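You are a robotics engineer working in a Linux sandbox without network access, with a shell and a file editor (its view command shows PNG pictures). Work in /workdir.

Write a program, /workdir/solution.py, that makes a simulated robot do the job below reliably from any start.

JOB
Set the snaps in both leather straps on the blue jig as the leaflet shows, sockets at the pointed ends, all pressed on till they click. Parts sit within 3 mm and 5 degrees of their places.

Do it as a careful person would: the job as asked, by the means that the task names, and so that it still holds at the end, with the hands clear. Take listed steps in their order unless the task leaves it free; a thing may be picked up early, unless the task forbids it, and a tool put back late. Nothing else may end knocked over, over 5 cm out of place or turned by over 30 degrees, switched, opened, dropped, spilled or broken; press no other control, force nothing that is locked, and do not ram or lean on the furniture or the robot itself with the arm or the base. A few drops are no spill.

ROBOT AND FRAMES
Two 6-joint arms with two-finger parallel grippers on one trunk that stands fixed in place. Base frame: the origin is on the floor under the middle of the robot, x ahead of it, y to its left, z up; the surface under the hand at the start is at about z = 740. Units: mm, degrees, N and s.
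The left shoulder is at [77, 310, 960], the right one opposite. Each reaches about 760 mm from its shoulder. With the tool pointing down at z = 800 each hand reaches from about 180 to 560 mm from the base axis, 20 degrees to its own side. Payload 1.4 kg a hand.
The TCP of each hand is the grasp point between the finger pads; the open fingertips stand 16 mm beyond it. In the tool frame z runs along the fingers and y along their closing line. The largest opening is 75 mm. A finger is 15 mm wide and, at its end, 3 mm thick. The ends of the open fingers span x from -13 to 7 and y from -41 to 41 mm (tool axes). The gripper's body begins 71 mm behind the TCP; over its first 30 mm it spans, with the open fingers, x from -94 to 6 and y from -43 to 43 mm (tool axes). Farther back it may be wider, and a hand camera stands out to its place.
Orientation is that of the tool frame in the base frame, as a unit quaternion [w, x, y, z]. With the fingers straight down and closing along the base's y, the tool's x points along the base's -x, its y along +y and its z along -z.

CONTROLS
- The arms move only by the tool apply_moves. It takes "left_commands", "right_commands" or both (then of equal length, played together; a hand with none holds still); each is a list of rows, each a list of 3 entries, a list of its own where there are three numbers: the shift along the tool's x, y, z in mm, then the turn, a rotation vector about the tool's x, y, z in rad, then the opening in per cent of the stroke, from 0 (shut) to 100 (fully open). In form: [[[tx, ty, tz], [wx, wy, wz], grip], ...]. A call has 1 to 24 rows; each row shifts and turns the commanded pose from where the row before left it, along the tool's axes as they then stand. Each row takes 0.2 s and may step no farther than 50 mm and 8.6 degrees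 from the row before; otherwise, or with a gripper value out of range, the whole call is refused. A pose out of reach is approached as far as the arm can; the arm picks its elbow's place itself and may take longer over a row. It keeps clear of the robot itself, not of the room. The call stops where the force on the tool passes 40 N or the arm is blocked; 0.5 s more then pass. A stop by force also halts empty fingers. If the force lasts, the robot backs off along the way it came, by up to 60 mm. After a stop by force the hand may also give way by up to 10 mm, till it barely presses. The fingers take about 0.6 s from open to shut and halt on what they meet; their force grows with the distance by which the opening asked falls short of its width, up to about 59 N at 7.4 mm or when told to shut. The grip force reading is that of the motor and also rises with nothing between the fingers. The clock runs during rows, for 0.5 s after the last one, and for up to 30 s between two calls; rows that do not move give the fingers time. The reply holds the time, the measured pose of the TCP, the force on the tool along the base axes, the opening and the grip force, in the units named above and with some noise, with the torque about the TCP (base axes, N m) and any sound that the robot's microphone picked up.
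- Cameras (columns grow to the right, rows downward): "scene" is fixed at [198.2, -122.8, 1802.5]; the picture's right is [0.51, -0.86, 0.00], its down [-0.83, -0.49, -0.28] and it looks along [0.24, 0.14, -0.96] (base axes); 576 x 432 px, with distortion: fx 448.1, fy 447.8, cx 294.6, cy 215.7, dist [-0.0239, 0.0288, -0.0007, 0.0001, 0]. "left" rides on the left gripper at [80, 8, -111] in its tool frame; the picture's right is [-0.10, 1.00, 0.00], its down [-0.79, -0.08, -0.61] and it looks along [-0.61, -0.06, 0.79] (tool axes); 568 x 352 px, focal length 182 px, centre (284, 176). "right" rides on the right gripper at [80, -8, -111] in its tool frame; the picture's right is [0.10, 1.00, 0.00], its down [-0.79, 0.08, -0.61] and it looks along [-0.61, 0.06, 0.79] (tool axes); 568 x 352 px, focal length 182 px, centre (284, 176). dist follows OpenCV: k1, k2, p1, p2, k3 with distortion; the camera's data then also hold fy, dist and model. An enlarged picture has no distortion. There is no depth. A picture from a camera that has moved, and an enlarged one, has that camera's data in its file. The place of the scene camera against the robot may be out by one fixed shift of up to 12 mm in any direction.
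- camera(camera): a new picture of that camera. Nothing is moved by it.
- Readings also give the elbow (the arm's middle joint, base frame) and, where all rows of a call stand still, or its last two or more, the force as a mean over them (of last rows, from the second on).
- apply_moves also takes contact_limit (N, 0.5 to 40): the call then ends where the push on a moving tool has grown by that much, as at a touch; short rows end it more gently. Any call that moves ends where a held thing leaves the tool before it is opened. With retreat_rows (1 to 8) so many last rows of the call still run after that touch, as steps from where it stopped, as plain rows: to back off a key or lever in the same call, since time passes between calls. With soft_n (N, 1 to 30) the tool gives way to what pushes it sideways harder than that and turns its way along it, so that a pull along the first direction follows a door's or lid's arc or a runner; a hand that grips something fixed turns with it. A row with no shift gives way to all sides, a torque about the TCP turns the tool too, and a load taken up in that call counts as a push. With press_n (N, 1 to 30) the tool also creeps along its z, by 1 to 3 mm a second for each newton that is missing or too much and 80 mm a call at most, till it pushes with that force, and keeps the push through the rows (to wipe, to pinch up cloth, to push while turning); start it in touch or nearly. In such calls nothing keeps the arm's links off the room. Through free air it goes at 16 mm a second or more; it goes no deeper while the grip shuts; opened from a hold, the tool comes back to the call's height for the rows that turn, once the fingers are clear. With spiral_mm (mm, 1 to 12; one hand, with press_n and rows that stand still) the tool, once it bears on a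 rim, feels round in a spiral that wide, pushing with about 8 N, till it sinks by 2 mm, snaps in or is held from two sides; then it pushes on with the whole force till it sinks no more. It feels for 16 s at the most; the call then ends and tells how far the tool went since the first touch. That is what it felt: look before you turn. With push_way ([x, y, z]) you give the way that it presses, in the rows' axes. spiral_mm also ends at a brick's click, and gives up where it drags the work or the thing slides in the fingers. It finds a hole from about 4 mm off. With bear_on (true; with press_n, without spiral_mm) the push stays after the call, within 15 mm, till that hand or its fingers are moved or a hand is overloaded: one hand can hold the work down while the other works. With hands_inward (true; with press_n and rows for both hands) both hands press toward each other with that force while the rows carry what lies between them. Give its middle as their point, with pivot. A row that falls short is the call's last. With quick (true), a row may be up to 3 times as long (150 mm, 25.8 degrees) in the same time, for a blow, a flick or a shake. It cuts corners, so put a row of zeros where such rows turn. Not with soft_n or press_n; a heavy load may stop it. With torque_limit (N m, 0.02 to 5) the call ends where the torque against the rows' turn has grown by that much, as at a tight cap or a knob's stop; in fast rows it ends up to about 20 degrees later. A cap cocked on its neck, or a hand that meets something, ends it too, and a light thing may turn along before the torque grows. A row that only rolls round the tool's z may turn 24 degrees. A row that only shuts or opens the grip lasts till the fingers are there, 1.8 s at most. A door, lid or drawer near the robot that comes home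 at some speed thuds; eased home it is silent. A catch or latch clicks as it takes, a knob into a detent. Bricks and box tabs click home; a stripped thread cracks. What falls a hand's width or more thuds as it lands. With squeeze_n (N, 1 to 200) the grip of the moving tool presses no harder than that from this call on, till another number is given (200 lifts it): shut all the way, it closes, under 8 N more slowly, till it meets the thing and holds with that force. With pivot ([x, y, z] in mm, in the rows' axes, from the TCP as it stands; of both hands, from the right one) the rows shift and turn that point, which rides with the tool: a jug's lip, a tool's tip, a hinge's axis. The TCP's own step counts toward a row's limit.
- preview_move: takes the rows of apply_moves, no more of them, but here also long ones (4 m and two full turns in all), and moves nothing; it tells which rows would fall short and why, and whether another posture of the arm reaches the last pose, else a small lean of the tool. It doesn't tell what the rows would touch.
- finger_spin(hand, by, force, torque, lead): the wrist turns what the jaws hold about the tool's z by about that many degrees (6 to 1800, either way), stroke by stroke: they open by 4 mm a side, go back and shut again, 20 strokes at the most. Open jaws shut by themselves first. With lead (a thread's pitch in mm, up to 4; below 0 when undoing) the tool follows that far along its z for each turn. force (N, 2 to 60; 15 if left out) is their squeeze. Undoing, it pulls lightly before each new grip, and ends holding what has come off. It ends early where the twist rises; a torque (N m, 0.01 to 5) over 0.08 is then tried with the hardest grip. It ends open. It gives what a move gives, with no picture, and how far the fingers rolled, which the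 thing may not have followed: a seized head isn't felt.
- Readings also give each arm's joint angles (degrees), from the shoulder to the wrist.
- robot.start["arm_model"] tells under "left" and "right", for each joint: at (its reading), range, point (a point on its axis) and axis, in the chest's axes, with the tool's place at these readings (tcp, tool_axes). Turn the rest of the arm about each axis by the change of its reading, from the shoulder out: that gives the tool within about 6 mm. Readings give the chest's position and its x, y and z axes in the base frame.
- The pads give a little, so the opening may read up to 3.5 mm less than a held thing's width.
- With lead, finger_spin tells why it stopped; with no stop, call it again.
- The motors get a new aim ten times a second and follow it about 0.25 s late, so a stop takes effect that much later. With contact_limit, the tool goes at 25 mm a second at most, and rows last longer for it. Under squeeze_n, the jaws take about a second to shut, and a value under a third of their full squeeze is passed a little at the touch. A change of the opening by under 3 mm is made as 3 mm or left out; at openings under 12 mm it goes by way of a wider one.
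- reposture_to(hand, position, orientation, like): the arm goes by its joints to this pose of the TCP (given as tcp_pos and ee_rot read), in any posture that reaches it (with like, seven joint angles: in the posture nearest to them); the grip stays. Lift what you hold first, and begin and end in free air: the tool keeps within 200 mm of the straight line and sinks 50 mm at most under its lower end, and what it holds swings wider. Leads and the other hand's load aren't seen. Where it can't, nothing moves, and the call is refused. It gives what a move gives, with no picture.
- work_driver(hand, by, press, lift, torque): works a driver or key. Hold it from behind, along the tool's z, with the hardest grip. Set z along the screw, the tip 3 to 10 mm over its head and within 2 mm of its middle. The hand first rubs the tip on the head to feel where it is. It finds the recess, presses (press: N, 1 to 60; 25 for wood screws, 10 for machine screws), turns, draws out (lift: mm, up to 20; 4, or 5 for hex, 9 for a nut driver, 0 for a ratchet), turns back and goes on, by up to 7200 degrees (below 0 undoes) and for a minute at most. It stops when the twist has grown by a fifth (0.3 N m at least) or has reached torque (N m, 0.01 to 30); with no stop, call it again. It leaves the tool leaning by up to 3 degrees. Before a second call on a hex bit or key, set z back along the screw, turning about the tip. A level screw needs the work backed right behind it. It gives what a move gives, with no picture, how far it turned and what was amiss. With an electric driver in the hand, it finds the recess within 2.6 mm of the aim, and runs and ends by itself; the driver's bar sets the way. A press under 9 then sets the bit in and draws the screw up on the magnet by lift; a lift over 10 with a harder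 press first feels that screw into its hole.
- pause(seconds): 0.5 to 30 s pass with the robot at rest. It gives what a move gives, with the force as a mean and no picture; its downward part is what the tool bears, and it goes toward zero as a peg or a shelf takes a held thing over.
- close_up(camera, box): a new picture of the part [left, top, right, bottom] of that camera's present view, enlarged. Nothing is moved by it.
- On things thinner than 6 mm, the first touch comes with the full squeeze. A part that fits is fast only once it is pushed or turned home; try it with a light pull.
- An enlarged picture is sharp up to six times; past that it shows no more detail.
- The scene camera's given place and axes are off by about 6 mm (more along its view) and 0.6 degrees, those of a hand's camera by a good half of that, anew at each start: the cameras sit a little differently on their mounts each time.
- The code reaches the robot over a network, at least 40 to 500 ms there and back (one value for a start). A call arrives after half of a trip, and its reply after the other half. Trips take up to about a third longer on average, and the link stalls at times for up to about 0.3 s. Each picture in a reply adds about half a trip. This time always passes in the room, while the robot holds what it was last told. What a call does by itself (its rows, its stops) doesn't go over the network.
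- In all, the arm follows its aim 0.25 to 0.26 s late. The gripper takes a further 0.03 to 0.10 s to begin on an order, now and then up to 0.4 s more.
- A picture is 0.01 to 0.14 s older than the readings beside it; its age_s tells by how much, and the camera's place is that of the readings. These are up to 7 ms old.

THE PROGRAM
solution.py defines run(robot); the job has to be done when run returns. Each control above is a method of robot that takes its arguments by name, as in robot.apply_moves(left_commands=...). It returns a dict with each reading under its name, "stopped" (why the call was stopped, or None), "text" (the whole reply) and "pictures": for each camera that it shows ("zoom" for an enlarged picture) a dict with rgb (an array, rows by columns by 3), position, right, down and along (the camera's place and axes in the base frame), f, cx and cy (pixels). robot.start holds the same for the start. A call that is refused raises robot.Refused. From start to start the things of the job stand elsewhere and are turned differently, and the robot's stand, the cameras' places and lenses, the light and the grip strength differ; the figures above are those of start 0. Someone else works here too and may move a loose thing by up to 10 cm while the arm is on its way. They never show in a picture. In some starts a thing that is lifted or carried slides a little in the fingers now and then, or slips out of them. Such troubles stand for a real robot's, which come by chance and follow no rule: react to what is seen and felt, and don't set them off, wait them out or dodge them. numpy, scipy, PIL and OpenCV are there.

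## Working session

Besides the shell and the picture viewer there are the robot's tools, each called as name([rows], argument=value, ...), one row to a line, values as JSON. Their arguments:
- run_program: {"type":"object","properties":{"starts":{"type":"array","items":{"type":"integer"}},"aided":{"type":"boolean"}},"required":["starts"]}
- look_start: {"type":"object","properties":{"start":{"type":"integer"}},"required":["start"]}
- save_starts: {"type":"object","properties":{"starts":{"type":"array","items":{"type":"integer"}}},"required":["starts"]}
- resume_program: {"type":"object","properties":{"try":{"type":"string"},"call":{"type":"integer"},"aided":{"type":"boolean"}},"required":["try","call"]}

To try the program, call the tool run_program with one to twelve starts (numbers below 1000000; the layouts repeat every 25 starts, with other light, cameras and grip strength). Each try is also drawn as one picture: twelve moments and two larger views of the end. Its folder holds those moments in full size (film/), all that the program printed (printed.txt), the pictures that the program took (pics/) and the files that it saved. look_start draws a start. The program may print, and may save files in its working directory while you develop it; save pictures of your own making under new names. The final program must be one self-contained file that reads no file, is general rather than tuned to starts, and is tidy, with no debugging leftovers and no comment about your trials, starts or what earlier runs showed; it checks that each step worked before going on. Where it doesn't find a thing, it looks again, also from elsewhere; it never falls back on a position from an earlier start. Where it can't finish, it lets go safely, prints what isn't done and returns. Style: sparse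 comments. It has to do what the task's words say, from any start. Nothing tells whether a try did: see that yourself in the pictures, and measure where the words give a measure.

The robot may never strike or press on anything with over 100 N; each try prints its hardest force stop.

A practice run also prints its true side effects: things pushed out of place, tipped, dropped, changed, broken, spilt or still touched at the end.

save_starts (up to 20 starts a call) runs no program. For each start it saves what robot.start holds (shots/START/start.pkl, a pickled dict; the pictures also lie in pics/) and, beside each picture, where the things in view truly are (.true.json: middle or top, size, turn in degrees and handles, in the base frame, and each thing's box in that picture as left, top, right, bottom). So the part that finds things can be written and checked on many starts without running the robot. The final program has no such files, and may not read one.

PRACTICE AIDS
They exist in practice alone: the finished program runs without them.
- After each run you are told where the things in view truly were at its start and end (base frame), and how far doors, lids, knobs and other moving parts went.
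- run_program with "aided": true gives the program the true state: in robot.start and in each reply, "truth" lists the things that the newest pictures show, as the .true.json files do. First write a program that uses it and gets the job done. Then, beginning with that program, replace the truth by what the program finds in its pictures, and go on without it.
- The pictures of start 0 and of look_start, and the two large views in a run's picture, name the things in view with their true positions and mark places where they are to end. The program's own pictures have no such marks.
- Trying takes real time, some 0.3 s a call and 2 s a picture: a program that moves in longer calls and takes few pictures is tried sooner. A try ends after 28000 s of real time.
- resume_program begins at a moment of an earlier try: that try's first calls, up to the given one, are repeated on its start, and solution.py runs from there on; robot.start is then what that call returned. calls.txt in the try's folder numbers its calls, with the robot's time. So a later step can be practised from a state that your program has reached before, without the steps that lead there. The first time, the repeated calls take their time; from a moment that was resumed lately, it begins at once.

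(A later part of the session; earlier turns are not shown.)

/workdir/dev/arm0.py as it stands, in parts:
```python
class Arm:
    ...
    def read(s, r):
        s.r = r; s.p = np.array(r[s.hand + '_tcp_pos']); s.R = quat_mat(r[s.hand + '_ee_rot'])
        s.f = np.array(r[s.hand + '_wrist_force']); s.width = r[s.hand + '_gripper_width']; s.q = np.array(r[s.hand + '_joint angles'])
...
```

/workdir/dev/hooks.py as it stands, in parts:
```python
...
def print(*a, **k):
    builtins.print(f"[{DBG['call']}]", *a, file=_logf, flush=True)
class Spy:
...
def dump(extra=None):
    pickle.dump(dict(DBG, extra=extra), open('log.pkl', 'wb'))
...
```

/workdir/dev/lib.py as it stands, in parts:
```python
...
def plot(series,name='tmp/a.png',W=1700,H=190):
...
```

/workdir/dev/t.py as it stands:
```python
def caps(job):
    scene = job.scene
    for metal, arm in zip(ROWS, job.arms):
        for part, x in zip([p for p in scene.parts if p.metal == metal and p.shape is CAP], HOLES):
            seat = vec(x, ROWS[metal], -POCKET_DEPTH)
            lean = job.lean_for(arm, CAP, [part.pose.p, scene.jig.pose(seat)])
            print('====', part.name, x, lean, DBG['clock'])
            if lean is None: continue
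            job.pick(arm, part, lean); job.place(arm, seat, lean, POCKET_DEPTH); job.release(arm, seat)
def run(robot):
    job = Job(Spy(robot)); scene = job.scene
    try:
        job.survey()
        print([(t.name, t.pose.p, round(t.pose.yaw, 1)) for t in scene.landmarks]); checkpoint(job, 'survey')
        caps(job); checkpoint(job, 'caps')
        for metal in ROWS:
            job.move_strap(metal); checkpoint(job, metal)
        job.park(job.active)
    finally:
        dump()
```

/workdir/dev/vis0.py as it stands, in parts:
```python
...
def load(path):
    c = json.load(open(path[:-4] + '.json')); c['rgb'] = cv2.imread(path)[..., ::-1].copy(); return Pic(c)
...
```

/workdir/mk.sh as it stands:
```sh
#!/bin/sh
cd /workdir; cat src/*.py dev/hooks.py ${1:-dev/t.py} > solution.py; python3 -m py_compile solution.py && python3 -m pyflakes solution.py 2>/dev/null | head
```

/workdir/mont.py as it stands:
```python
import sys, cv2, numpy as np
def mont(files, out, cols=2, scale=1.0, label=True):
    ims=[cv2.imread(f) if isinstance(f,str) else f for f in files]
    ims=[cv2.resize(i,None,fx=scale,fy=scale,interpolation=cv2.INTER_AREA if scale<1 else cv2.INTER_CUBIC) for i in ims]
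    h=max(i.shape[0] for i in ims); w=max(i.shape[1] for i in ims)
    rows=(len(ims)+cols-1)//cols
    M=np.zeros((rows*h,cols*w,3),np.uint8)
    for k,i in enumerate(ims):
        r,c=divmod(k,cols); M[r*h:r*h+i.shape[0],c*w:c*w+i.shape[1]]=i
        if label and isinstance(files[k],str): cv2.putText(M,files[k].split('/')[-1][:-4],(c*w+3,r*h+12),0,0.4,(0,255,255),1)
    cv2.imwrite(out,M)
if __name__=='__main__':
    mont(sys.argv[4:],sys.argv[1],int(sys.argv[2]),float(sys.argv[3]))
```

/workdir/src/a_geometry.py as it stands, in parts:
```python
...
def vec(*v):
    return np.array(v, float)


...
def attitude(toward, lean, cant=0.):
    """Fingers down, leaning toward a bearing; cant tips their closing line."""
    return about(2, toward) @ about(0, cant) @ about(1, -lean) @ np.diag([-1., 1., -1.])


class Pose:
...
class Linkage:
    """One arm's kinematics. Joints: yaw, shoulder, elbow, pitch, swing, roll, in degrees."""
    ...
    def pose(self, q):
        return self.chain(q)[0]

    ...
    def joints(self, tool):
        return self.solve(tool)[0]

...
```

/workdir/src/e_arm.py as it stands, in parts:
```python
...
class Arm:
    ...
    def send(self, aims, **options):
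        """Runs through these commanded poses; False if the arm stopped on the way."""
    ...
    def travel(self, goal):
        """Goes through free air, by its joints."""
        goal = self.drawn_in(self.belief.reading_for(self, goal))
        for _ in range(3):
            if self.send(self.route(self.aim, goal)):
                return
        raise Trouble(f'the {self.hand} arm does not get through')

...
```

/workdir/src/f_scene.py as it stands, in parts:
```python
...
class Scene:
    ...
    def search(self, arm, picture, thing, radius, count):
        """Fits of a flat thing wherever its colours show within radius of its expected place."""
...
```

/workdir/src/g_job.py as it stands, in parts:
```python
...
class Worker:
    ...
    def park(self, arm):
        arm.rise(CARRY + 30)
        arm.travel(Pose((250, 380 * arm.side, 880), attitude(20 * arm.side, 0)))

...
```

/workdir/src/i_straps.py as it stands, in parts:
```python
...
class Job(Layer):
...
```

```bash
cd /workdir; grep -v "reg\|settle" runs/012_start9/log.txt | awk '/CHECKPOINT caps/{exit} {print}' | grep -v "in hand\|gripped" | cut -c1-150; awk '/CHECKPOINT caps/{p=1} p' runs/012_start9/log.txt | cut -c1-170 | grep -v "reg . \(board\|jig\) True [01]\.[7-9]"
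```

```text
[27] [('jig', array([511.78,  43.1 , 755.83]), np.float64(-91.1)), ('board', array([548.07, 343.3 , 750.01]), np.float64(64.4)), ('board', array([ 561
[27] CHECKPOINT survey 35.0
[27] ==== brass cap -85 10 35.0
[71] over [-0.54  0.32  1.77]
[74]  down [0.57 0.42 2.39] [ 1.5 -1.   0.1] 7.899999999999977
[76]  true [0.38 0.07 2.41] 0.07959819301348135
[80] seated [-0.23  0.36 -0.  ]
[80] ==== brass cap -43 12 80.8
[120] over [ 1.94 -0.71  7.9 ]
[121]  down [ 1.74 -1.01  7.39] [ 2.3 -0.1 -0.6] 6.023290735673868
[123]  true [ 1.87 -0.91  7.39] 0.2850644797646619
[127] seated [ 0.2   0.17 -0.  ]
[127] ==== brass cap 43 20 117.5
[167] over [-0.19 -0.15  6.01]
[172]  down [-0.04 -0.16  3.88] [ 0.5 -0.8  3.9] 7.399999999999977
[174]  true [ 0.61 -0.26  4.57] 0.04445090352348652
[178] seated [ 0.21  0.38 -0.  ]
[178] ==== brass cap 85 26 158.2
[208] over [-0.26  0.2   6.66]
[211]  down [ 1.23 -1.21  6.22] [-0.1  0.7  0.1] 7.0
[213]  true [ 1.47 -1.03  6.46] 0.09833106651640403
[217] seated [ 0.22 -0.18 -0.  ]
[217] ==== nickel cap -85 28 189.7
[249] over [-0.24 -0.41  3.64]
[252]  down [-0.14 -0.14  3.64] [2.5 2.1 1.8] 6.900000000000091
[254]  true [ 0.64 -0.78  4.07] 0.7224827210738363
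[258] seated [-2.42  2.83 -0.  ]
[258] ==== nickel cap -43 22 225.6
[292] over [0.58 0.61 4.96]
[295]  down [0.35 0.88 4.36] [1.6 1.2 5.7] 6.899999999999977
[297]  true [0.7  0.2  4.94] 0.2654937231978185
[301] seated [-1.11  0.59 -0.  ]
[301] ==== nickel cap 43 10 259.2
[346] over [0.12 0.9  3.31]
[349]  down [ 0.69 -0.02  2.77] [2.4 2.4 3.6] 8.299999999999955
[351]  true [1.29 0.96 4.4 ] 0.23108597551929475
[355] seated [-1.    0.11 -0.  ]
[355] ==== nickel cap 85 10 303.8
[401] over [-2.   -1.09  2.89]
[404]  down [2.02 1.52 2.51] [-1.4 -0.6  2.2] 7.699999999999932
[406]  true [2.16 1.58 3.02] None
[410] seated [-0.65  1.12 -0.  ]
[410] CHECKPOINT caps 346.8
[410] plan left (-95, 180, 0, 45) left (-20, 0, 25) 0 [320.  -70.  743.5] -135.0 29.684657673028582
[414]    reg l brown strap True 0.03 [-5.15  1.22  1.96  0.15 -0.01  0.  ]
[420]    settle True 6 [-0.47  0.79 -1.02]
[421]    reg l brown strap True 0.72 [-0.46 -0.95  1.17  0.26  0.06  0.02]
[426]    settle True 5 [-0.83  0.13 -2.38]
[427]    reg l brown strap True 0.72 [-0.73 -1.27 -0.13  0.15  0.09  0.08]
[429]    settle True 2 [-0.45 -0.25 -0.95]
[430]    reg l brown strap True 0.76 [-1.87 -0.64  0.43  0.01  0.09  0.33]
[430] pinch at [-1.36 -0.54 -1.16] [-0.09 -0.35 -0.19]
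[434] pinched 2.5 0.13160833019732088 [0. 0. 0.] [0. 0. 0.]
[437]    reg l jig True 0.61 [-2.36  3.97 -0.76  0.16 -0.09 -0.14]
[440]    settle True 3 [-1.28 -0.41  0.72]
[446] on table [ 2.58 -3.23  2.51] [-0.6  0.6  2. ]
[454]    reg l brown strap True 0.81 [-6.41  6.28 -3.31  0.36 -0.89 11.11]
[458]    settle True 4 [-0.97 -0.14 -2.6 ]
[459]    reg l brown strap True 0.98 [-0.45  1.4  -1.72  0.23 -0.33  0.07]
[466]    settle False 7 [-2.07  2.71 -2.02]
[467]    reg l brown strap True 0.95 [-0.57 -2.55  0.33  0.2  -0.02 -0.23]
[469]    settle True 2 [0.58 0.65 1.06]
[473]    reg l brown strap True 0.98 [ 0.45  1.27 -0.05  0.01 -0.07  0.09]
[473] edge at [0.69 0.48 2.53] [-0.29 -0.26 -0.27] [-0.3 -0.1  0.6]
[475]    reg l brown strap True 0.84 [-0.72  0.23  0.21  0.02 -0.05 -0.01]
[477] edge grip 30.5 0.8536942586975625 [-0.07  0.03  0.01] [ 0.07 -0.07  0.01]
[477]    in tool [-13.58   0.05  24.2 ] [-0.52 -0.11  0.14]
[480]    reg l jig True 0.08 [-0.43 -1.79  0.47  0.07  0.05  0.16]
[480]    held 0.7698324346486205 [ 0.    0.03 -0.  ] [ 0.01 -0.02  0.01]
[483]    settle True 3 [-1.03 -0.04 -2.45]
[484]    reg l jig True 0.21 [-1.24 -0.69  0.43  0.1  -0.09 -0.15]
[484]    held 0.6837903942704342 [ 0.03  0.   -0.03] [0.04 0.04 0.01]
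[491]    settle False 7 [-1.02  0.23 -3.37]
[492]    held 0.7627433792277807 [-0.    0.   -0.03] [ 0.03 -0.02  0.01]
[499]    settle False 7 [ 0.37 -0.63  1.2 ]
[500] over [ 0.37 -0.63 14.2 ] [-0.17 -0.01 -0.15]
[507] laid [ 1.02 -1.12 10.51] [ 0.15 -0.99 -0.1 ] [ 1.3 -0.8  4.5]
[511] CHECKPOINT brass 440.3
[511] plan right (88, 180, 10, 50) left (-20, 0, 10) 0 [380.  175.  743.5] -75.00000000000003 50.6344404000871
[515]    reg r black strap True 0.95 [-0.82  1.08 -1.82  0.12  0.28  0.4 ]
[519]    settle True 4 [ 0.14 -0.69 -1.05]
[520]    reg r black strap True 0.87 [ 1.55 -1.85 -0.95 -0.03  0.07 -0.1 ]
[525]    settle True 5 [-0.15 -0.16 -1.81]
[526]    reg r black strap True 0.86 [ 0.02  0.51  0.21 -0.08  0.09  0.03]
[530]    settle True 4 [ 0.18 -0.47 -2.15]
[531]    reg r black strap True 0.76 [-1.05  0.56 -0.37 -0.12  0.   -0.02]
[531] pinch at [-0.87  0.09 -2.53] [ 0.37 -0.61 -0.05]
[535] pinched 3.1 0 [0. 0. 0.] [0. 0. 0.]
[540]    settle True 2 [-1.36 -1.41  1.79]
[546] on table [1.95 2.67 1.13] [-0.8 -1.   2.6]
[555]    reg l black strap True 0.85 [  8.79   0.88   0.85  -0.19  -0.16 -14.83]
[558]    settle True 3 [ 0.21 -0.91 -1.24]
[559]    reg l black strap True 0.89 [ 0.22 -0.33 -0.08 -0.3  -0.18 -0.08]
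[561]    settle True 2 [-0.17 -0.51  0.66]
[562]    reg l black strap True 0.89 [-0.09 -0.41  0.06 -0.13 -0.09  0.  ]
[563]    settle True 1 [-0.26 -0.1   1.11]
[569]    reg l black strap True 0.82 [ 0.08 -0.06  0.13 -0.03 -0.01 -0.01]
[569] edge at [-0.5   0.59  0.62] [ 0.05 -0.07  0.08] [-2.5 -0.3  7.6]
[571]    reg l black strap True 0.89 [-0.21 -0.44  0.14 -0.06 -0.01  0.  ]
[573] edge grip 30.8 0.9503822862899394 [-0.11  0.04  0.07] [0.21 0.09 0.  ]
[573]    in tool [-14.75  -0.03  16.8 ] [ 0.03  0.09 -0.08]
[576]    reg l jig True 0.07 [-0.85  0.02  2.74 -0.05 -0.01 -0.02]
[576]    held 0.8436604513577439 [ 0.04 -0.02 -0.03] [ 0.04 -0.01 -0.03]
[579]    settle True 3 [-0.31  0.06 -0.48]
[580]    reg l jig True 0.08 [ 0.81  0.68 -2.38  0.3  -0.04  0.14]
[580]    held 0.9830041557269853 [-0.04 -0.02  0.01] [ 0.02 -0.01 -0.01]
[585]    settle True 5 [ 0.35 -0.18 -2.41]
[586]    held 0.9134345975952045 [ 0.03 -0.01  0.01] [ 0.01  0.05 -0.02]
[586]    settle True 0 [-0.15 -0.28 -0.79]
[587] over [-0.15 -0.28 12.21] [-0.04  0.09 -0.12]
[597] laid [-0.29 -0.06  1.16] [-0.14 -0.41 -0.12] [ 1.1 -0.2  3.4]
[601] CHECKPOINT nickel 527.9
```

```bash
cd /workdir && awk '/CHECKPOINT caps/{p=1} p' runs/012_start2/log.txt | cut -c1-170 | grep -v "settle True"; ls runs/012_start2/dbg | grep FAIL; ls runs/012_start2/*.pkl
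```

```text
[389] CHECKPOINT caps 300.5
[389] plan left (0, 0, 0, 45) left (15, 180, 10) 0 [ 320.  -105.   743.5] -149.99999999999997 23.113525512267785
[393]    reg l brown strap True 0.40 [-0.52 -0.92 -0.44  0.1   0.07 -0.16]
[393]    reg l jig True 0.74 [-1.62 -1.57 -0.02 -0.08  0.01 -0.29]
[398]    reg l brown strap True 0.39 [ 0.62  2.25 -1.16  0.1   0.05  0.16]
[398]    reg l jig True 0.82 [-0.2  -0.02  0.15  0.04  0.06 -0.02]
[401]    reg l brown strap True 0.72 [-0.99 -1.6   0.3  -0.02  0.03 -0.14]
[401]    reg l jig True 0.81 [ 0.03  0.01 -0.08 -0.04 -0.08 -0.09]
[404]    reg l brown strap True 0.72 [-1.81  0.11 -0.39  0.04  0.07 -0.2 ]
[404]    reg l jig True 0.83 [ 1.17 -0.32 -0.56 -0.14  0.48 -0.15]
[404] pinch at [-0.55  0.29 -0.38] [ 0.36 -0.02 -0.18]
[408] pinched 2.4 0.2255848686285376 [0. 0. 0.] [0. 0. 0.]
[411]    reg l jig True 0.72 [ 2.06  2.43 -0.77  0.59 -0.31  0.26]
[411]    reg l board True 0.99 [ 0.06  0.22 -0.13  0.08  0.05  0.02]
[420] on table [ 1.65 -3.27  1.41] [0.  0.9 2.1]
[428]    reg l brown strap True 0.74 [-4.08  5.75 -2.5   0.11 -0.29  1.1 ]
[428]    reg l board True 0.91 [-2.85 -2.79 -0.17  0.09  0.27 -0.16]
[432]    reg l brown strap True 0.73 [ 2.41  1.65 -0.9   0.14 -0.3   0.43]
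[432]    reg l board True 0.99 [ 0.27  0.11 -0.25  0.14  0.14  0.04]
[435]    reg l brown strap True 0.70 [ 0.72  0.69 -0.17  0.05 -0.08  0.02]
[435]    reg l board True 0.97 [ 0.15  0.1  -0.15 -0.04  0.05  0.01]
[441]    reg l brown strap True 0.25 [-0.77 -0.28 -0.17  0.03 -0.05 -0.09]
[441]    reg l board True 0.89 [ 0.16  0.05 -0.2   0.01  0.06 -0.02]
[441] edge at [-0.94 -0.17  0.87] [ 0.26 -0.07 -0.03] [-0.7  1.9  3.9]
[443]    reg l brown strap True 0.76 [ 0.73 -0.71  0.37  0.01 -0.01  0.14]
[443]    reg l board True 0.81 [ 0.1   0.2  -0.23 -0.05  0.    0.02]
[445] edge grip 30.8 0.8906346358144698 [-0.04  0.   -0.18] [ 0.15  0.01 -0.05]
[445]    in tool [-10.47  -0.01  16.42] [ 0.55 -0.12 -0.09]
[448]    reg l jig False 0.32 [0. 0. 0. 0. 0. 0.]
0026_00_FAILjig.jpg
0448_49_FAILjig.jpg
runs/012_start2/ck_26.pkl
runs/012_start2/ck_389.pkl
runs/012_start2/log.pkl
```

```bash
cd /workdir && cat > tmp/m2.py <<'E'
exec(open('dev/lib.py').read())
run=sys.argv[1]; c0,c1=int(sys.argv[2]),int(sys.argv[3])
S=pickle.load(open('shots/0/start.pkl','rb'))
D=pickle.load(open(run+'/log.pkl','rb')); prev=None
for m in D['moves']:
    if c0<=m['call']<=c1:
        L=Linkage(S['arm_model'][m['hand']],vec(0,0,960.1)); R,A=Pose(*m['read']),Pose(*m['aim']); q,a=L.joints(R),L.joints(A)
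        if prev: print(m['call'],'dA',(A.p-prev[1].p).round(1),'dR',(R.p-prev[0].p).round(1),'da',(a-prev[3])[:4],'dq',(q-prev[2])[:4],'e',(a-q)[:4],m['f'][2])
        prev=R,A,q,a
E
python3 tmp/m2.py runs/012_start9 102 121; python3 tmp/m2.py runs/012_start9 480 507
```

```text
105 dA [  0.9  -1.5 -24.3] dR [  3.5  -2.4 -17.6] da [-0.11  1.    3.54 -4.54] dq [-0.12  0.83  2.38 -3.89] e [-0.09  1.84 -1.44  0.69] 0.5
106 dA [ -2.7   1.  -10.4] dR [ -4.    1.9 -14.4] da [ 0.14  0.95  0.47 -0.5 ] dq [ 0.09  2.   -0.7   0.42] e [-0.05  0.79 -0.27 -0.23] -0.8
107 dA [ 1.2 -0.9  0. ] dR [ 1.1 -0.6 -2.2] da [-0.03  0.88 -1.75  0.87] dq [-0.01  0.78 -1.06  0.28] e [-0.07  0.89 -0.96  0.37] 0.6
109 dA [ 0.4 -0.8 -4.8] dR [ 0.8 -0.8 -3.5] da [-0.06  0.62 -0.16 -0.46] dq [-0.04  1.03 -1.26  0.34] e [-0.1   0.48  0.15 -0.44] 0.5
110 dA [-0.4  0.  -2. ] dR [-1.1  0.6 -8.5] da [ 0.08 -2.31  5.07 -3.71] dq [ 0.06 -1.21  4.36 -3.52] e [-0.08 -0.62  0.86 -0.63] 1.3
111 dA [ 0.6 -0.5  5.9] dR [0.2 0.  0.1] da [-0.02  0.09 -1.53  1.44] dq [ 0.02  0.34 -0.7   0.47] e [-0.11 -0.87  0.02  0.35] -1.3
112 dA [ 0.4 -0.5  5.8] dR [-2.3  0.3  3.5] da [-0.03  0.09 -1.52  1.42] dq [-0.08 -0.01 -0.76  1.37] e [-0.07 -0.76 -0.74  0.4 ] -1.2
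113 dA [ 2.8 -0.9  2.4] dR [ 4.5 -1.7  6.9] da [ 0.08 -1.45  2.35 -2.17] dq [ 0.06 -1.23  0.88 -1.18] e [-0.04 -0.98  0.73 -0.6 ] -0.1
114 dA [-1.7  0.9 -3.7] dR [-2.8  0.8 -4.1] da [ 0.01 -0.77  2.38 -1.61] dq [-0.04 -0.99  2.9  -1.8 ] e [ 0.   -0.76  0.21 -0.4 ] -1.0
115 dA [1.  0.2 0. ] dR [ 0.3  0.5 -0.9] da [ 0.06  0.4  -0.8   0.39] dq [ 0.06  0.08  0.04 -0.12] e [ 0.   -0.44 -0.63  0.11] 0.6
117 dA [ 0.7 -0.3  0. ] dR [ 0.2  0.1 -0.2] da [ 0.    0.39 -0.78  0.39] dq [-0.    0.34 -0.64  0.42] e [ 0.01 -0.39 -0.77  0.08] 0.0
118 dA [ 0.5 -0.4  0. ] dR [0.1 0.  0.2] da [-0.01  0.33 -0.65  0.32] dq [-0.   -0.2   0.34 -0.26] e [-0.    0.13 -1.76  0.66] 0.2
119 dA [ 0.4 -0.4  0. ] dR [ 1.9 -1.   2.3] da [-0.02  0.29 -0.57  0.28] dq [-0.    0.39 -1.3   0.66] e [-0.02  0.02 -1.03  0.28] -0.2
120 dA [-1.4  0.6 -2.3] dR [ 0.5 -0.1 -0.6] da [-0.   -0.67  1.87 -1.19] dq [ 0.03 -0.47  1.08 -0.97] e [-0.06 -0.18 -0.24  0.05] 0.4
121 dA [ 0.   0.  -2.5] dR [-0.2 -0.3 -0.5] da [ 0.    0.13  0.32 -0.45] dq [-0.04 -0.    0.11 -0.11] e [-0.01 -0.05 -0.03 -0.28] -0.6
482 dA [-2.   0.6 -7.8] dR [-0.6  0.1 -9. ] da [-0.03 -0.41  2.6  -2.2 ] dq [-0.    0.03  2.01 -2.16] e [ 0.1   1.46 -1.06  0.1 ] 0.1
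483 dA [-1.3  0.3 -0.8] dR [-2.4  0.3 -3.2] da [-0.05  0.46 -0.78  0.91] dq [-0.13  0.36 -0.05  0.35] e [ 0.18  1.56 -1.79  0.67] -0.9
485 dA [ 2.3  0.8 -7.2] dR [-0.3  3.1 -9.6] da [ 0.26  1.08 -0.45 -0.62] dq [ 0.32  1.3  -0.39 -0.05] e [ 0.13  1.34 -1.85  0.1 ] -0.3
486 dA [ 2.5 -2.4  0. ] dR [ 2.9 -1.1  0.4] da [-0.06 -0.15  0.4  -1.1 ] dq [ 0.06  0.23 -0.49 -0.32] e [ 0.01  0.96 -0.96 -0.69] 0.6
487 dA [-0.4 -1.3  0. ] dR [ 4.5 -2.3 -0.7] da [-0.12 -0.41  0.84 -0.72] dq [-0.04  0.12  0.03 -1.32] e [-0.06  0.43 -0.14 -0.09] -0.1
488 dA [-4.8  1.   0. ] dR [-3.   0.7 -3.2] da [-0.08 -0.46  0.82  0.51] dq [-0.05 -0.12  0.93 -0.3 ] e [-0.09  0.09 -0.24  0.72] 1.4
489 dA [-1.8  0.3  4.1] dR [-3.9  2.   0. ] da [-0.03 -0.39 -0.21  0.97] dq [ 0.06  0.   -0.09  1.16] e [-0.17 -0.3  -0.36  0.53] -0.5
490 dA [ 2.  -1.7  4.2] dR [-0.7 -0.5  1.4] da [-0.08 -0.41 -0.1  -0.19] dq [-0.1  -0.09 -0.16  0.38] e [-0.15 -0.62 -0.3  -0.04] -0.5
491 dA [ 2.7 -1.2  0. ] dR [ 1.7 -1.  -0.6] da [ 0.02 -0.15  0.38 -1.06] dq [-0.03 -0.06  0.3  -0.78] e [-0.1  -0.71 -0.22 -0.32] -0.9
493 dA [ 0.9 -0.2  0. ] dR [ 0.  -0.4  0.2] da [ 0.08  0.07 -0.1  -0.15] dq [-0.04  0.04 -0.12  0.06] e [ 0.02 -0.67 -0.2  -0.53] -1.2
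494 dA [0.9 0.2 0. ] dR [ 1.2 -0.2  0.1] da [ 0.12  0.02  0.   -0.18] dq [ 0.18 -0.22  0.5  -0.69] e [-0.04 -0.43 -0.7  -0.02] -0.3
495 dA [-0.3  0.3  0. ] dR [ 0.1 -0.1  0.1] da [-0.07  0.23 -0.5   0.51] dq [-0.01  0.04 -0.1   0.06] e [-0.11 -0.25 -1.1   0.43] -1.0
496 dA [-0.4  0.4  0. ] dR [-0.8 -0.6  1.9] da [-0.07  0.18 -0.41  0.47] dq [-0.13  0.01 -0.49  0.67] e [-0.05 -0.07 -1.02  0.23] -0.7
497 dA [ 0.4  1.  -0.9] dR [0.7 0.6 0.1] da [ 0.12  0.05  0.11 -0.11] dq [ 0.09  0.17 -0.35  0.22] e [-0.02 -0.19 -0.56 -0.1 ] -0.6
498 dA [-0.4  0.4 -1. ] dR [0.1 0.2 0.1] da [ 0.03 -0.13  0.48 -0.34] dq [ 0.02  0.   -0.03  0.04] e [-0.01 -0.32 -0.05 -0.48] -0.4
499 dA [-0.5  0.2 -1.1] dR [-0.1 -0.4  0.1] da [ 0.   -0.13  0.51 -0.38] dq [-0.04  0.01 -0.04  0.01] e [ 0.03 -0.46  0.5  -0.87] 0.0
501 dA [-0.3  0.4 -2.5] dR [ 0.7 -0.1 -0.4] da [ 0.03  0.01  0.55 -0.55] dq [ 0.05 -0.04  0.2  -0.37] e [ 0.02 -0.4   0.84 -1.05] 0.0
502 dA [-0.7  0.5 -2.5] dR [-0.5  0.  -1.9] da [ 0.02 -0.15  0.87 -0.71] dq [-0.04 -0.3   1.03 -0.91] e [ 0.08 -0.26  0.68 -0.85] -0.4
503 dA [-0.4  0.5 -2.5] dR [ 0.5  0.4 -1.7] da [ 0.03 -0.01  0.6  -0.57] dq [ 0.08  0.07  0.28 -0.45] e [ 0.03 -0.33  1.   -0.98] 1.4
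504 dA [-0.7  0.2 -2.5] dR [ 0.  -0.3  0. ] da [-0.01 -0.08  0.74 -0.67] dq [-0.04 -0.34  0.7  -0.62] e [ 0.06 -0.07  1.04 -1.03] 3.4
505 dA [ 0.   0.  -2.5] dR [ 0.  -0.1  0. ] da [ 0.    0.19  0.21 -0.4 ] dq [-0.01 -0.38  0.77 -0.66] e [ 0.07  0.49  0.49 -0.77] 2.8
506 dA [ 0.   0.  -2.5] dR [ 0.1 -0.3 -0.3] da [ 0.    0.19  0.2  -0.4 ] dq [-0.02  0.09 -0.1   0.01] e [ 0.09  0.6   0.79 -1.18] 4.5
```

```bash
cd /workdir && cat > dev/id.py <<'E'
def run(robot):
    job = Job(Spy(robot)); arm = job.arms[0]; L = arm.linkage; rec = []
    def note(tag, r=None):
        rec.append((tag, L.joints(arm.aim), L.joints(arm.read), arm.read.p, arm.aim.p, arm.force, arm.text))
    note('start')
    job.park(arm); note('park')
    goal = Pose((480, 100, 860), attitude(-25, 15))
    arm.travel(goal); note('travel')
    x, y, z, w = Rotation.from_matrix(goal.R).as_quat()
    r = arm.robot.reposture_to(hand='left', position=goal.p.tolist(), orientation=[w, x, y, z], like=[float(v) for v in re.findall(r'-?[\d.]+', re.search(r'left_joint angles: (.*)', arm.text).group(1))])
    arm.note(r); arm.aim = goal; note('reposture')
    arm.send([arm.aim]); note('still')
    q0 = L.joints(goal); C = L.pose(q0).inv * goal
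    tri = lambda t: 2 * abs(2 * ((t - .25) % 1) - 1) - 1
    amp, per = vec(.7, 2.2, 2, 2, 1.5, 1.5), vec(40, 64, 52, 48, 44, 36)
    for k in range(130):
        arm.send([L.pose(q0 + amp * tri(k / per)) * C]); note('step')
        if k % 10 == 5:
            arm.note(arm.robot.pause(seconds=1.5)); note('wait')
    for j in range(6):
        arm.send([L.pose(q0 - 3 * np.eye(6)[j] * (1, 1, 1, 1, 1, 1)) * C]); note('jump')
        for k in range(1, 16):
            arm.send([L.pose(q0 + (k * (.12 if j == 0 else .25) - 3) * np.eye(6)[j]) * C]); note('single')
    pickle.dump(rec, open('rec.pkl', 'wb'))
import re
E
./mk.sh dev/id.py
```

```text
(no output)
```

run_program(starts=[9,2])

```text
start 9: the program ran to its end; ended at 226 s after 243 calls; force stops 0; side effects: none; picture: runs/013_start9/film.png
truly, at the start (base frame, mm): snap jig middle [511.0, 50.0, 751.0], turned -90.0 degrees; brass snap cap middle [549.0, 429.0, 767.0], turned -115.0 degrees; brass snap cap middle [528.0, 383.0, 767.0], turned -115.0 degrees; brass snap cap middle [507.0, 338.0, 767.0], turned -115.0 degrees; brass snap cap middle [487.0, 292.0, 767.0], turned -115.0 degrees; brown leather strap middle [625.0, 78.0, 756.0], turned -95.0 degrees; nickel snap cap middle [516.0, -205.0, 767.0], turned -70.0 degrees; nickel snap cap middle [534.0, -252.0, 767.0], turned -70.0 degrees; nickel snap cap middle [551.0, -299.0, 767.0], turned -70.0 degrees; nickel snap cap middle [568.0, -345.0, 767.0], turned -70.0 degrees; black leather strap middle [689.0, 73.0, 756.0], turned -95.0 degrees; brass snap socket middle [555.0, 316.0, 763.0], turned -115.0 degrees; brass snap socket middle [596.0, 407.0, 763.0], turned -115.0 degrees; brass snap stud middle [534.0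, 271.0, 764.0], turned -115.0 degrees; brass snap stud middle [575.0, 362.0, 764.0], turned -115.0 degrees; nickel snap socket middle [600.0, -280.0, 763.0], turned -70.0 degrees
truly, at the end (base frame, mm): snap jig middle [511.0, 50.0, 751.0], turned -90.0 degrees; brass snap cap middle [549.0, 429.0, 767.0], turned -115.0 degrees; brass snap cap middle [528.0, 383.0, 767.0], turned -115.0 degrees; brass snap cap middle [507.0, 338.0, 767.0], turned -115.0 degrees; brass snap cap middle [487.0, 292.0, 767.0], turned -115.0 degrees; brown leather strap middle [625.0, 78.0, 756.0], turned -95.0 degrees; nickel snap cap middle [516.0, -205.0, 767.0], turned -70.0 degrees; nickel snap cap middle [534.0, -252.0, 767.0], turned -70.0 degrees; nickel snap cap middle [551.0, -299.0, 767.0], turned -70.0 degrees; nickel snap cap middle [568.0, -345.0, 767.0], turned -70.0 degrees; black leather strap middle [689.0, 73.0, 756.0], turned -95.0 degrees; brass snap socket middle [555.0, 316.0, 763.0], turned -115.0 degrees; brass snap stud middle [534.0, 271.0, 764.0], turned -115.0 degrees; brass snap stud middle [575.0, 362.0, 764.0], turned -115.0 degrees; nickel snap socket middle [600.0, -280.0, 763.0], turned -70.0 degrees; nickel snap socket middle [565.0, -187.0, 763.0], turned -70.0 degrees

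start 2: the program ran to its end; ended at 213 s after 243 calls; force stops 0; side effects: none; picture: runs/013_start2/film.png
truly, at the start (base frame, mm): snap jig middle [419.0, 74.0, 751.0], turned -172.0 degrees; brass snap cap middle [523.0, 391.0, 767.0], turned -120.0 degrees; brass snap cap middle [498.0, 348.0, 767.0], turned -120.0 degrees; brass snap cap middle [473.0, 304.0, 767.0], turned -120.0 degrees; brass snap cap middle [449.0, 261.0, 767.0], turned -120.0 degrees; brown leather strap middle [605.0, 11.0, 756.0], turned -90.0 degrees; nickel snap cap middle [385.0, -195.0, 767.0], turned -61.0 degrees; nickel snap cap middle [409.0, -239.0, 767.0], turned -61.0 degrees; nickel snap cap middle [433.0, -283.0, 767.0], turned -61.0 degrees; nickel snap cap middle [457.0, -327.0, 767.0], turned -61.0 degrees; black leather strap middle [669.0, 11.0, 756.0], turned -90.0 degrees; brass snap socket middle [519.0, 279.0, 763.0], turned -120.0 degrees; brass snap socket middle [568.0, 365.0, 763.0], turned -120.0 degrees; brass snap stud middle [494.0, 235.0, 764.0], turned -120.0 degrees; brass snap stud middle [543.0, 322.0, 764.0], turned -120.0 degrees; nickel snap socket middle [479.0, -258.0, 763.0], turned -61.0 degrees
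truly, at the end (base frame, mm): snap jig middle [419.0, 74.0, 751.0], turned -172.0 degrees; brass snap cap middle [523.0, 391.0, 767.0], turned -120.0 degrees; brass snap cap middle [498.0, 348.0, 767.0], turned -120.0 degrees; brass snap cap middle [473.0, 304.0, 767.0], turned -120.0 degrees; brass snap cap middle [449.0, 261.0, 767.0], turned -120.0 degrees; brown leather strap middle [605.0, 11.0, 756.0], turned -90.0 degrees; nickel snap cap middle [385.0, -195.0, 767.0], turned -61.0 degrees; nickel snap cap middle [409.0, -239.0, 767.0], turned -61.0 degrees; nickel snap cap middle [433.0, -283.0, 767.0], turned -61.0 degrees; nickel snap cap middle [457.0, -327.0, 767.0], turned -61.0 degrees; black leather strap middle [669.0, 11.0, 756.0], turned -90.0 degrees; brass snap socket middle [519.0, 279.0, 763.0], turned -120.0 degrees; brass snap socket middle [568.0, 365.0, 763.0], turned -120.0 degrees; brass snap stud middle [494.0, 235.0, 764.0], turned -120.0 degrees; brass snap stud middle [543.0, 322.0, 764.0], turned -120.0 degrees; nickel snap socket middle [479.0, -258.0, 763.0], turned -61.0 degrees
```

```bash
cd /workdir && cat > tmp/m3.py <<'E'
exec(open('dev/lib.py').read())
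R=[pickle.load(open(f'runs/013_start{s}/rec.pkl','rb')) for s in (9,2)]; S=[]
for rec in R:
    for r in rec[:5]: print(r[0],r[1]-r[2],r[4]-r[3],r[5])
    print('creep',np.array([b[3]-a[3] for a,b in zip(rec,rec[1:]) if b[0]=='wait']).round(1).tolist())
for j in range(6):
    S.append((f'joint {j} aim-read; blue 9, red 2, green aim/3',[(np.arange(len(rec)-5),np.array([r[1][j]-r[2][j] for r in rec[5:]])) for rec in R]+[(np.arange(len(R[0])-5),np.array([(r[1][j]-R[0][4][1][j])/3 for r in R[0][5:]]))]))
plot(S,H=210)
E
python3 tmp/m3.py; grep ">>" runs/013_start9/log.txt | head -5
```

```text
start [0. 0. 0. 0. 0. 0.] [0. 0. 0.] [-0.7  0.6 -0.2]
park [-0.36 -0.17  0.55 -0.58 -0.16 -0.32] [ 0.2 -2.1 -1.7] [ 1.1  1.2 -0.6]
travel [-0.15  0.54 -0.41 -0.61  0.24 -0.17] [ 3.1 -2.2 -2.1] [-2.7  2.1 -0.3]
reposture [-0.03  0.4  -0.16 -0.8   0.36 -0.14] [ 3.5 -0.9 -2.1] [-1.6  0.7 -0.4]
still [ 0.02  0.49 -0.32 -0.65  0.21 -0.11] [ 3.5 -0.9 -2.1] [-2.3  1.9  0.5]
creep [[0.0, 0.3, -0.1], [0.0, 0.0, 0.0], [0.1, -0.2, 0.3], [0.2, -0.1, 0.2], [-0.1, 0.3, 0.3], [0.0, 0.0, 0.0], [-0.1, -0.1, 0.0], [0.1, 0.1, -0.1], [0.4, 0.1, 0.0], [0.0, 0.0, 0.1], [-0.1, 0.0, -0.2], [-0.1, 0.0, 0.0], [0.2, 0.0, 0.0]]
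start [0. 0. 0. 0. 0. 0.] [0. 0. 0.] [0.9 0.  0. ]
park [-0.47 -0.48  0.44 -0.41 -0.1  -0.66] [ 0.7 -2.4 -0.2] [1.3 0.8 0.8]
travel [-0.2   1.16 -1.33  0.08  0.4  -0.2 ] [ 3.8 -2.5 -2.8] [-1.8  0.4 -0.8]
reposture [-0.15  0.85 -0.83 -0.    0.37 -0.26] [ 2.4 -1.5 -2.7] [-1.8  1.4 -0.3]
still [-0.15  0.85 -0.83 -0.    0.37 -0.26] [ 2.4 -1.5 -2.7] [-2.7  0.5 -0.2]
creep [[0.1, 0.0, 0.0], [-0.2, -0.3, 0.0], [0.1, -0.1, 0.3], [0.1, -0.1, 0.0], [0.1, 0.5, -0.2], [-0.2, 0.0, 0.0], [-0.1, -0.1, -0.2], [0.1, -0.1, 0.0], [0.7, 0.0, 0.6], [0.1, 0.5, -0.2], [-0.1, -0.1, 0.0], [-0.1, -0.3, 0.2], [0.1, 0.1, 0.1]]
```

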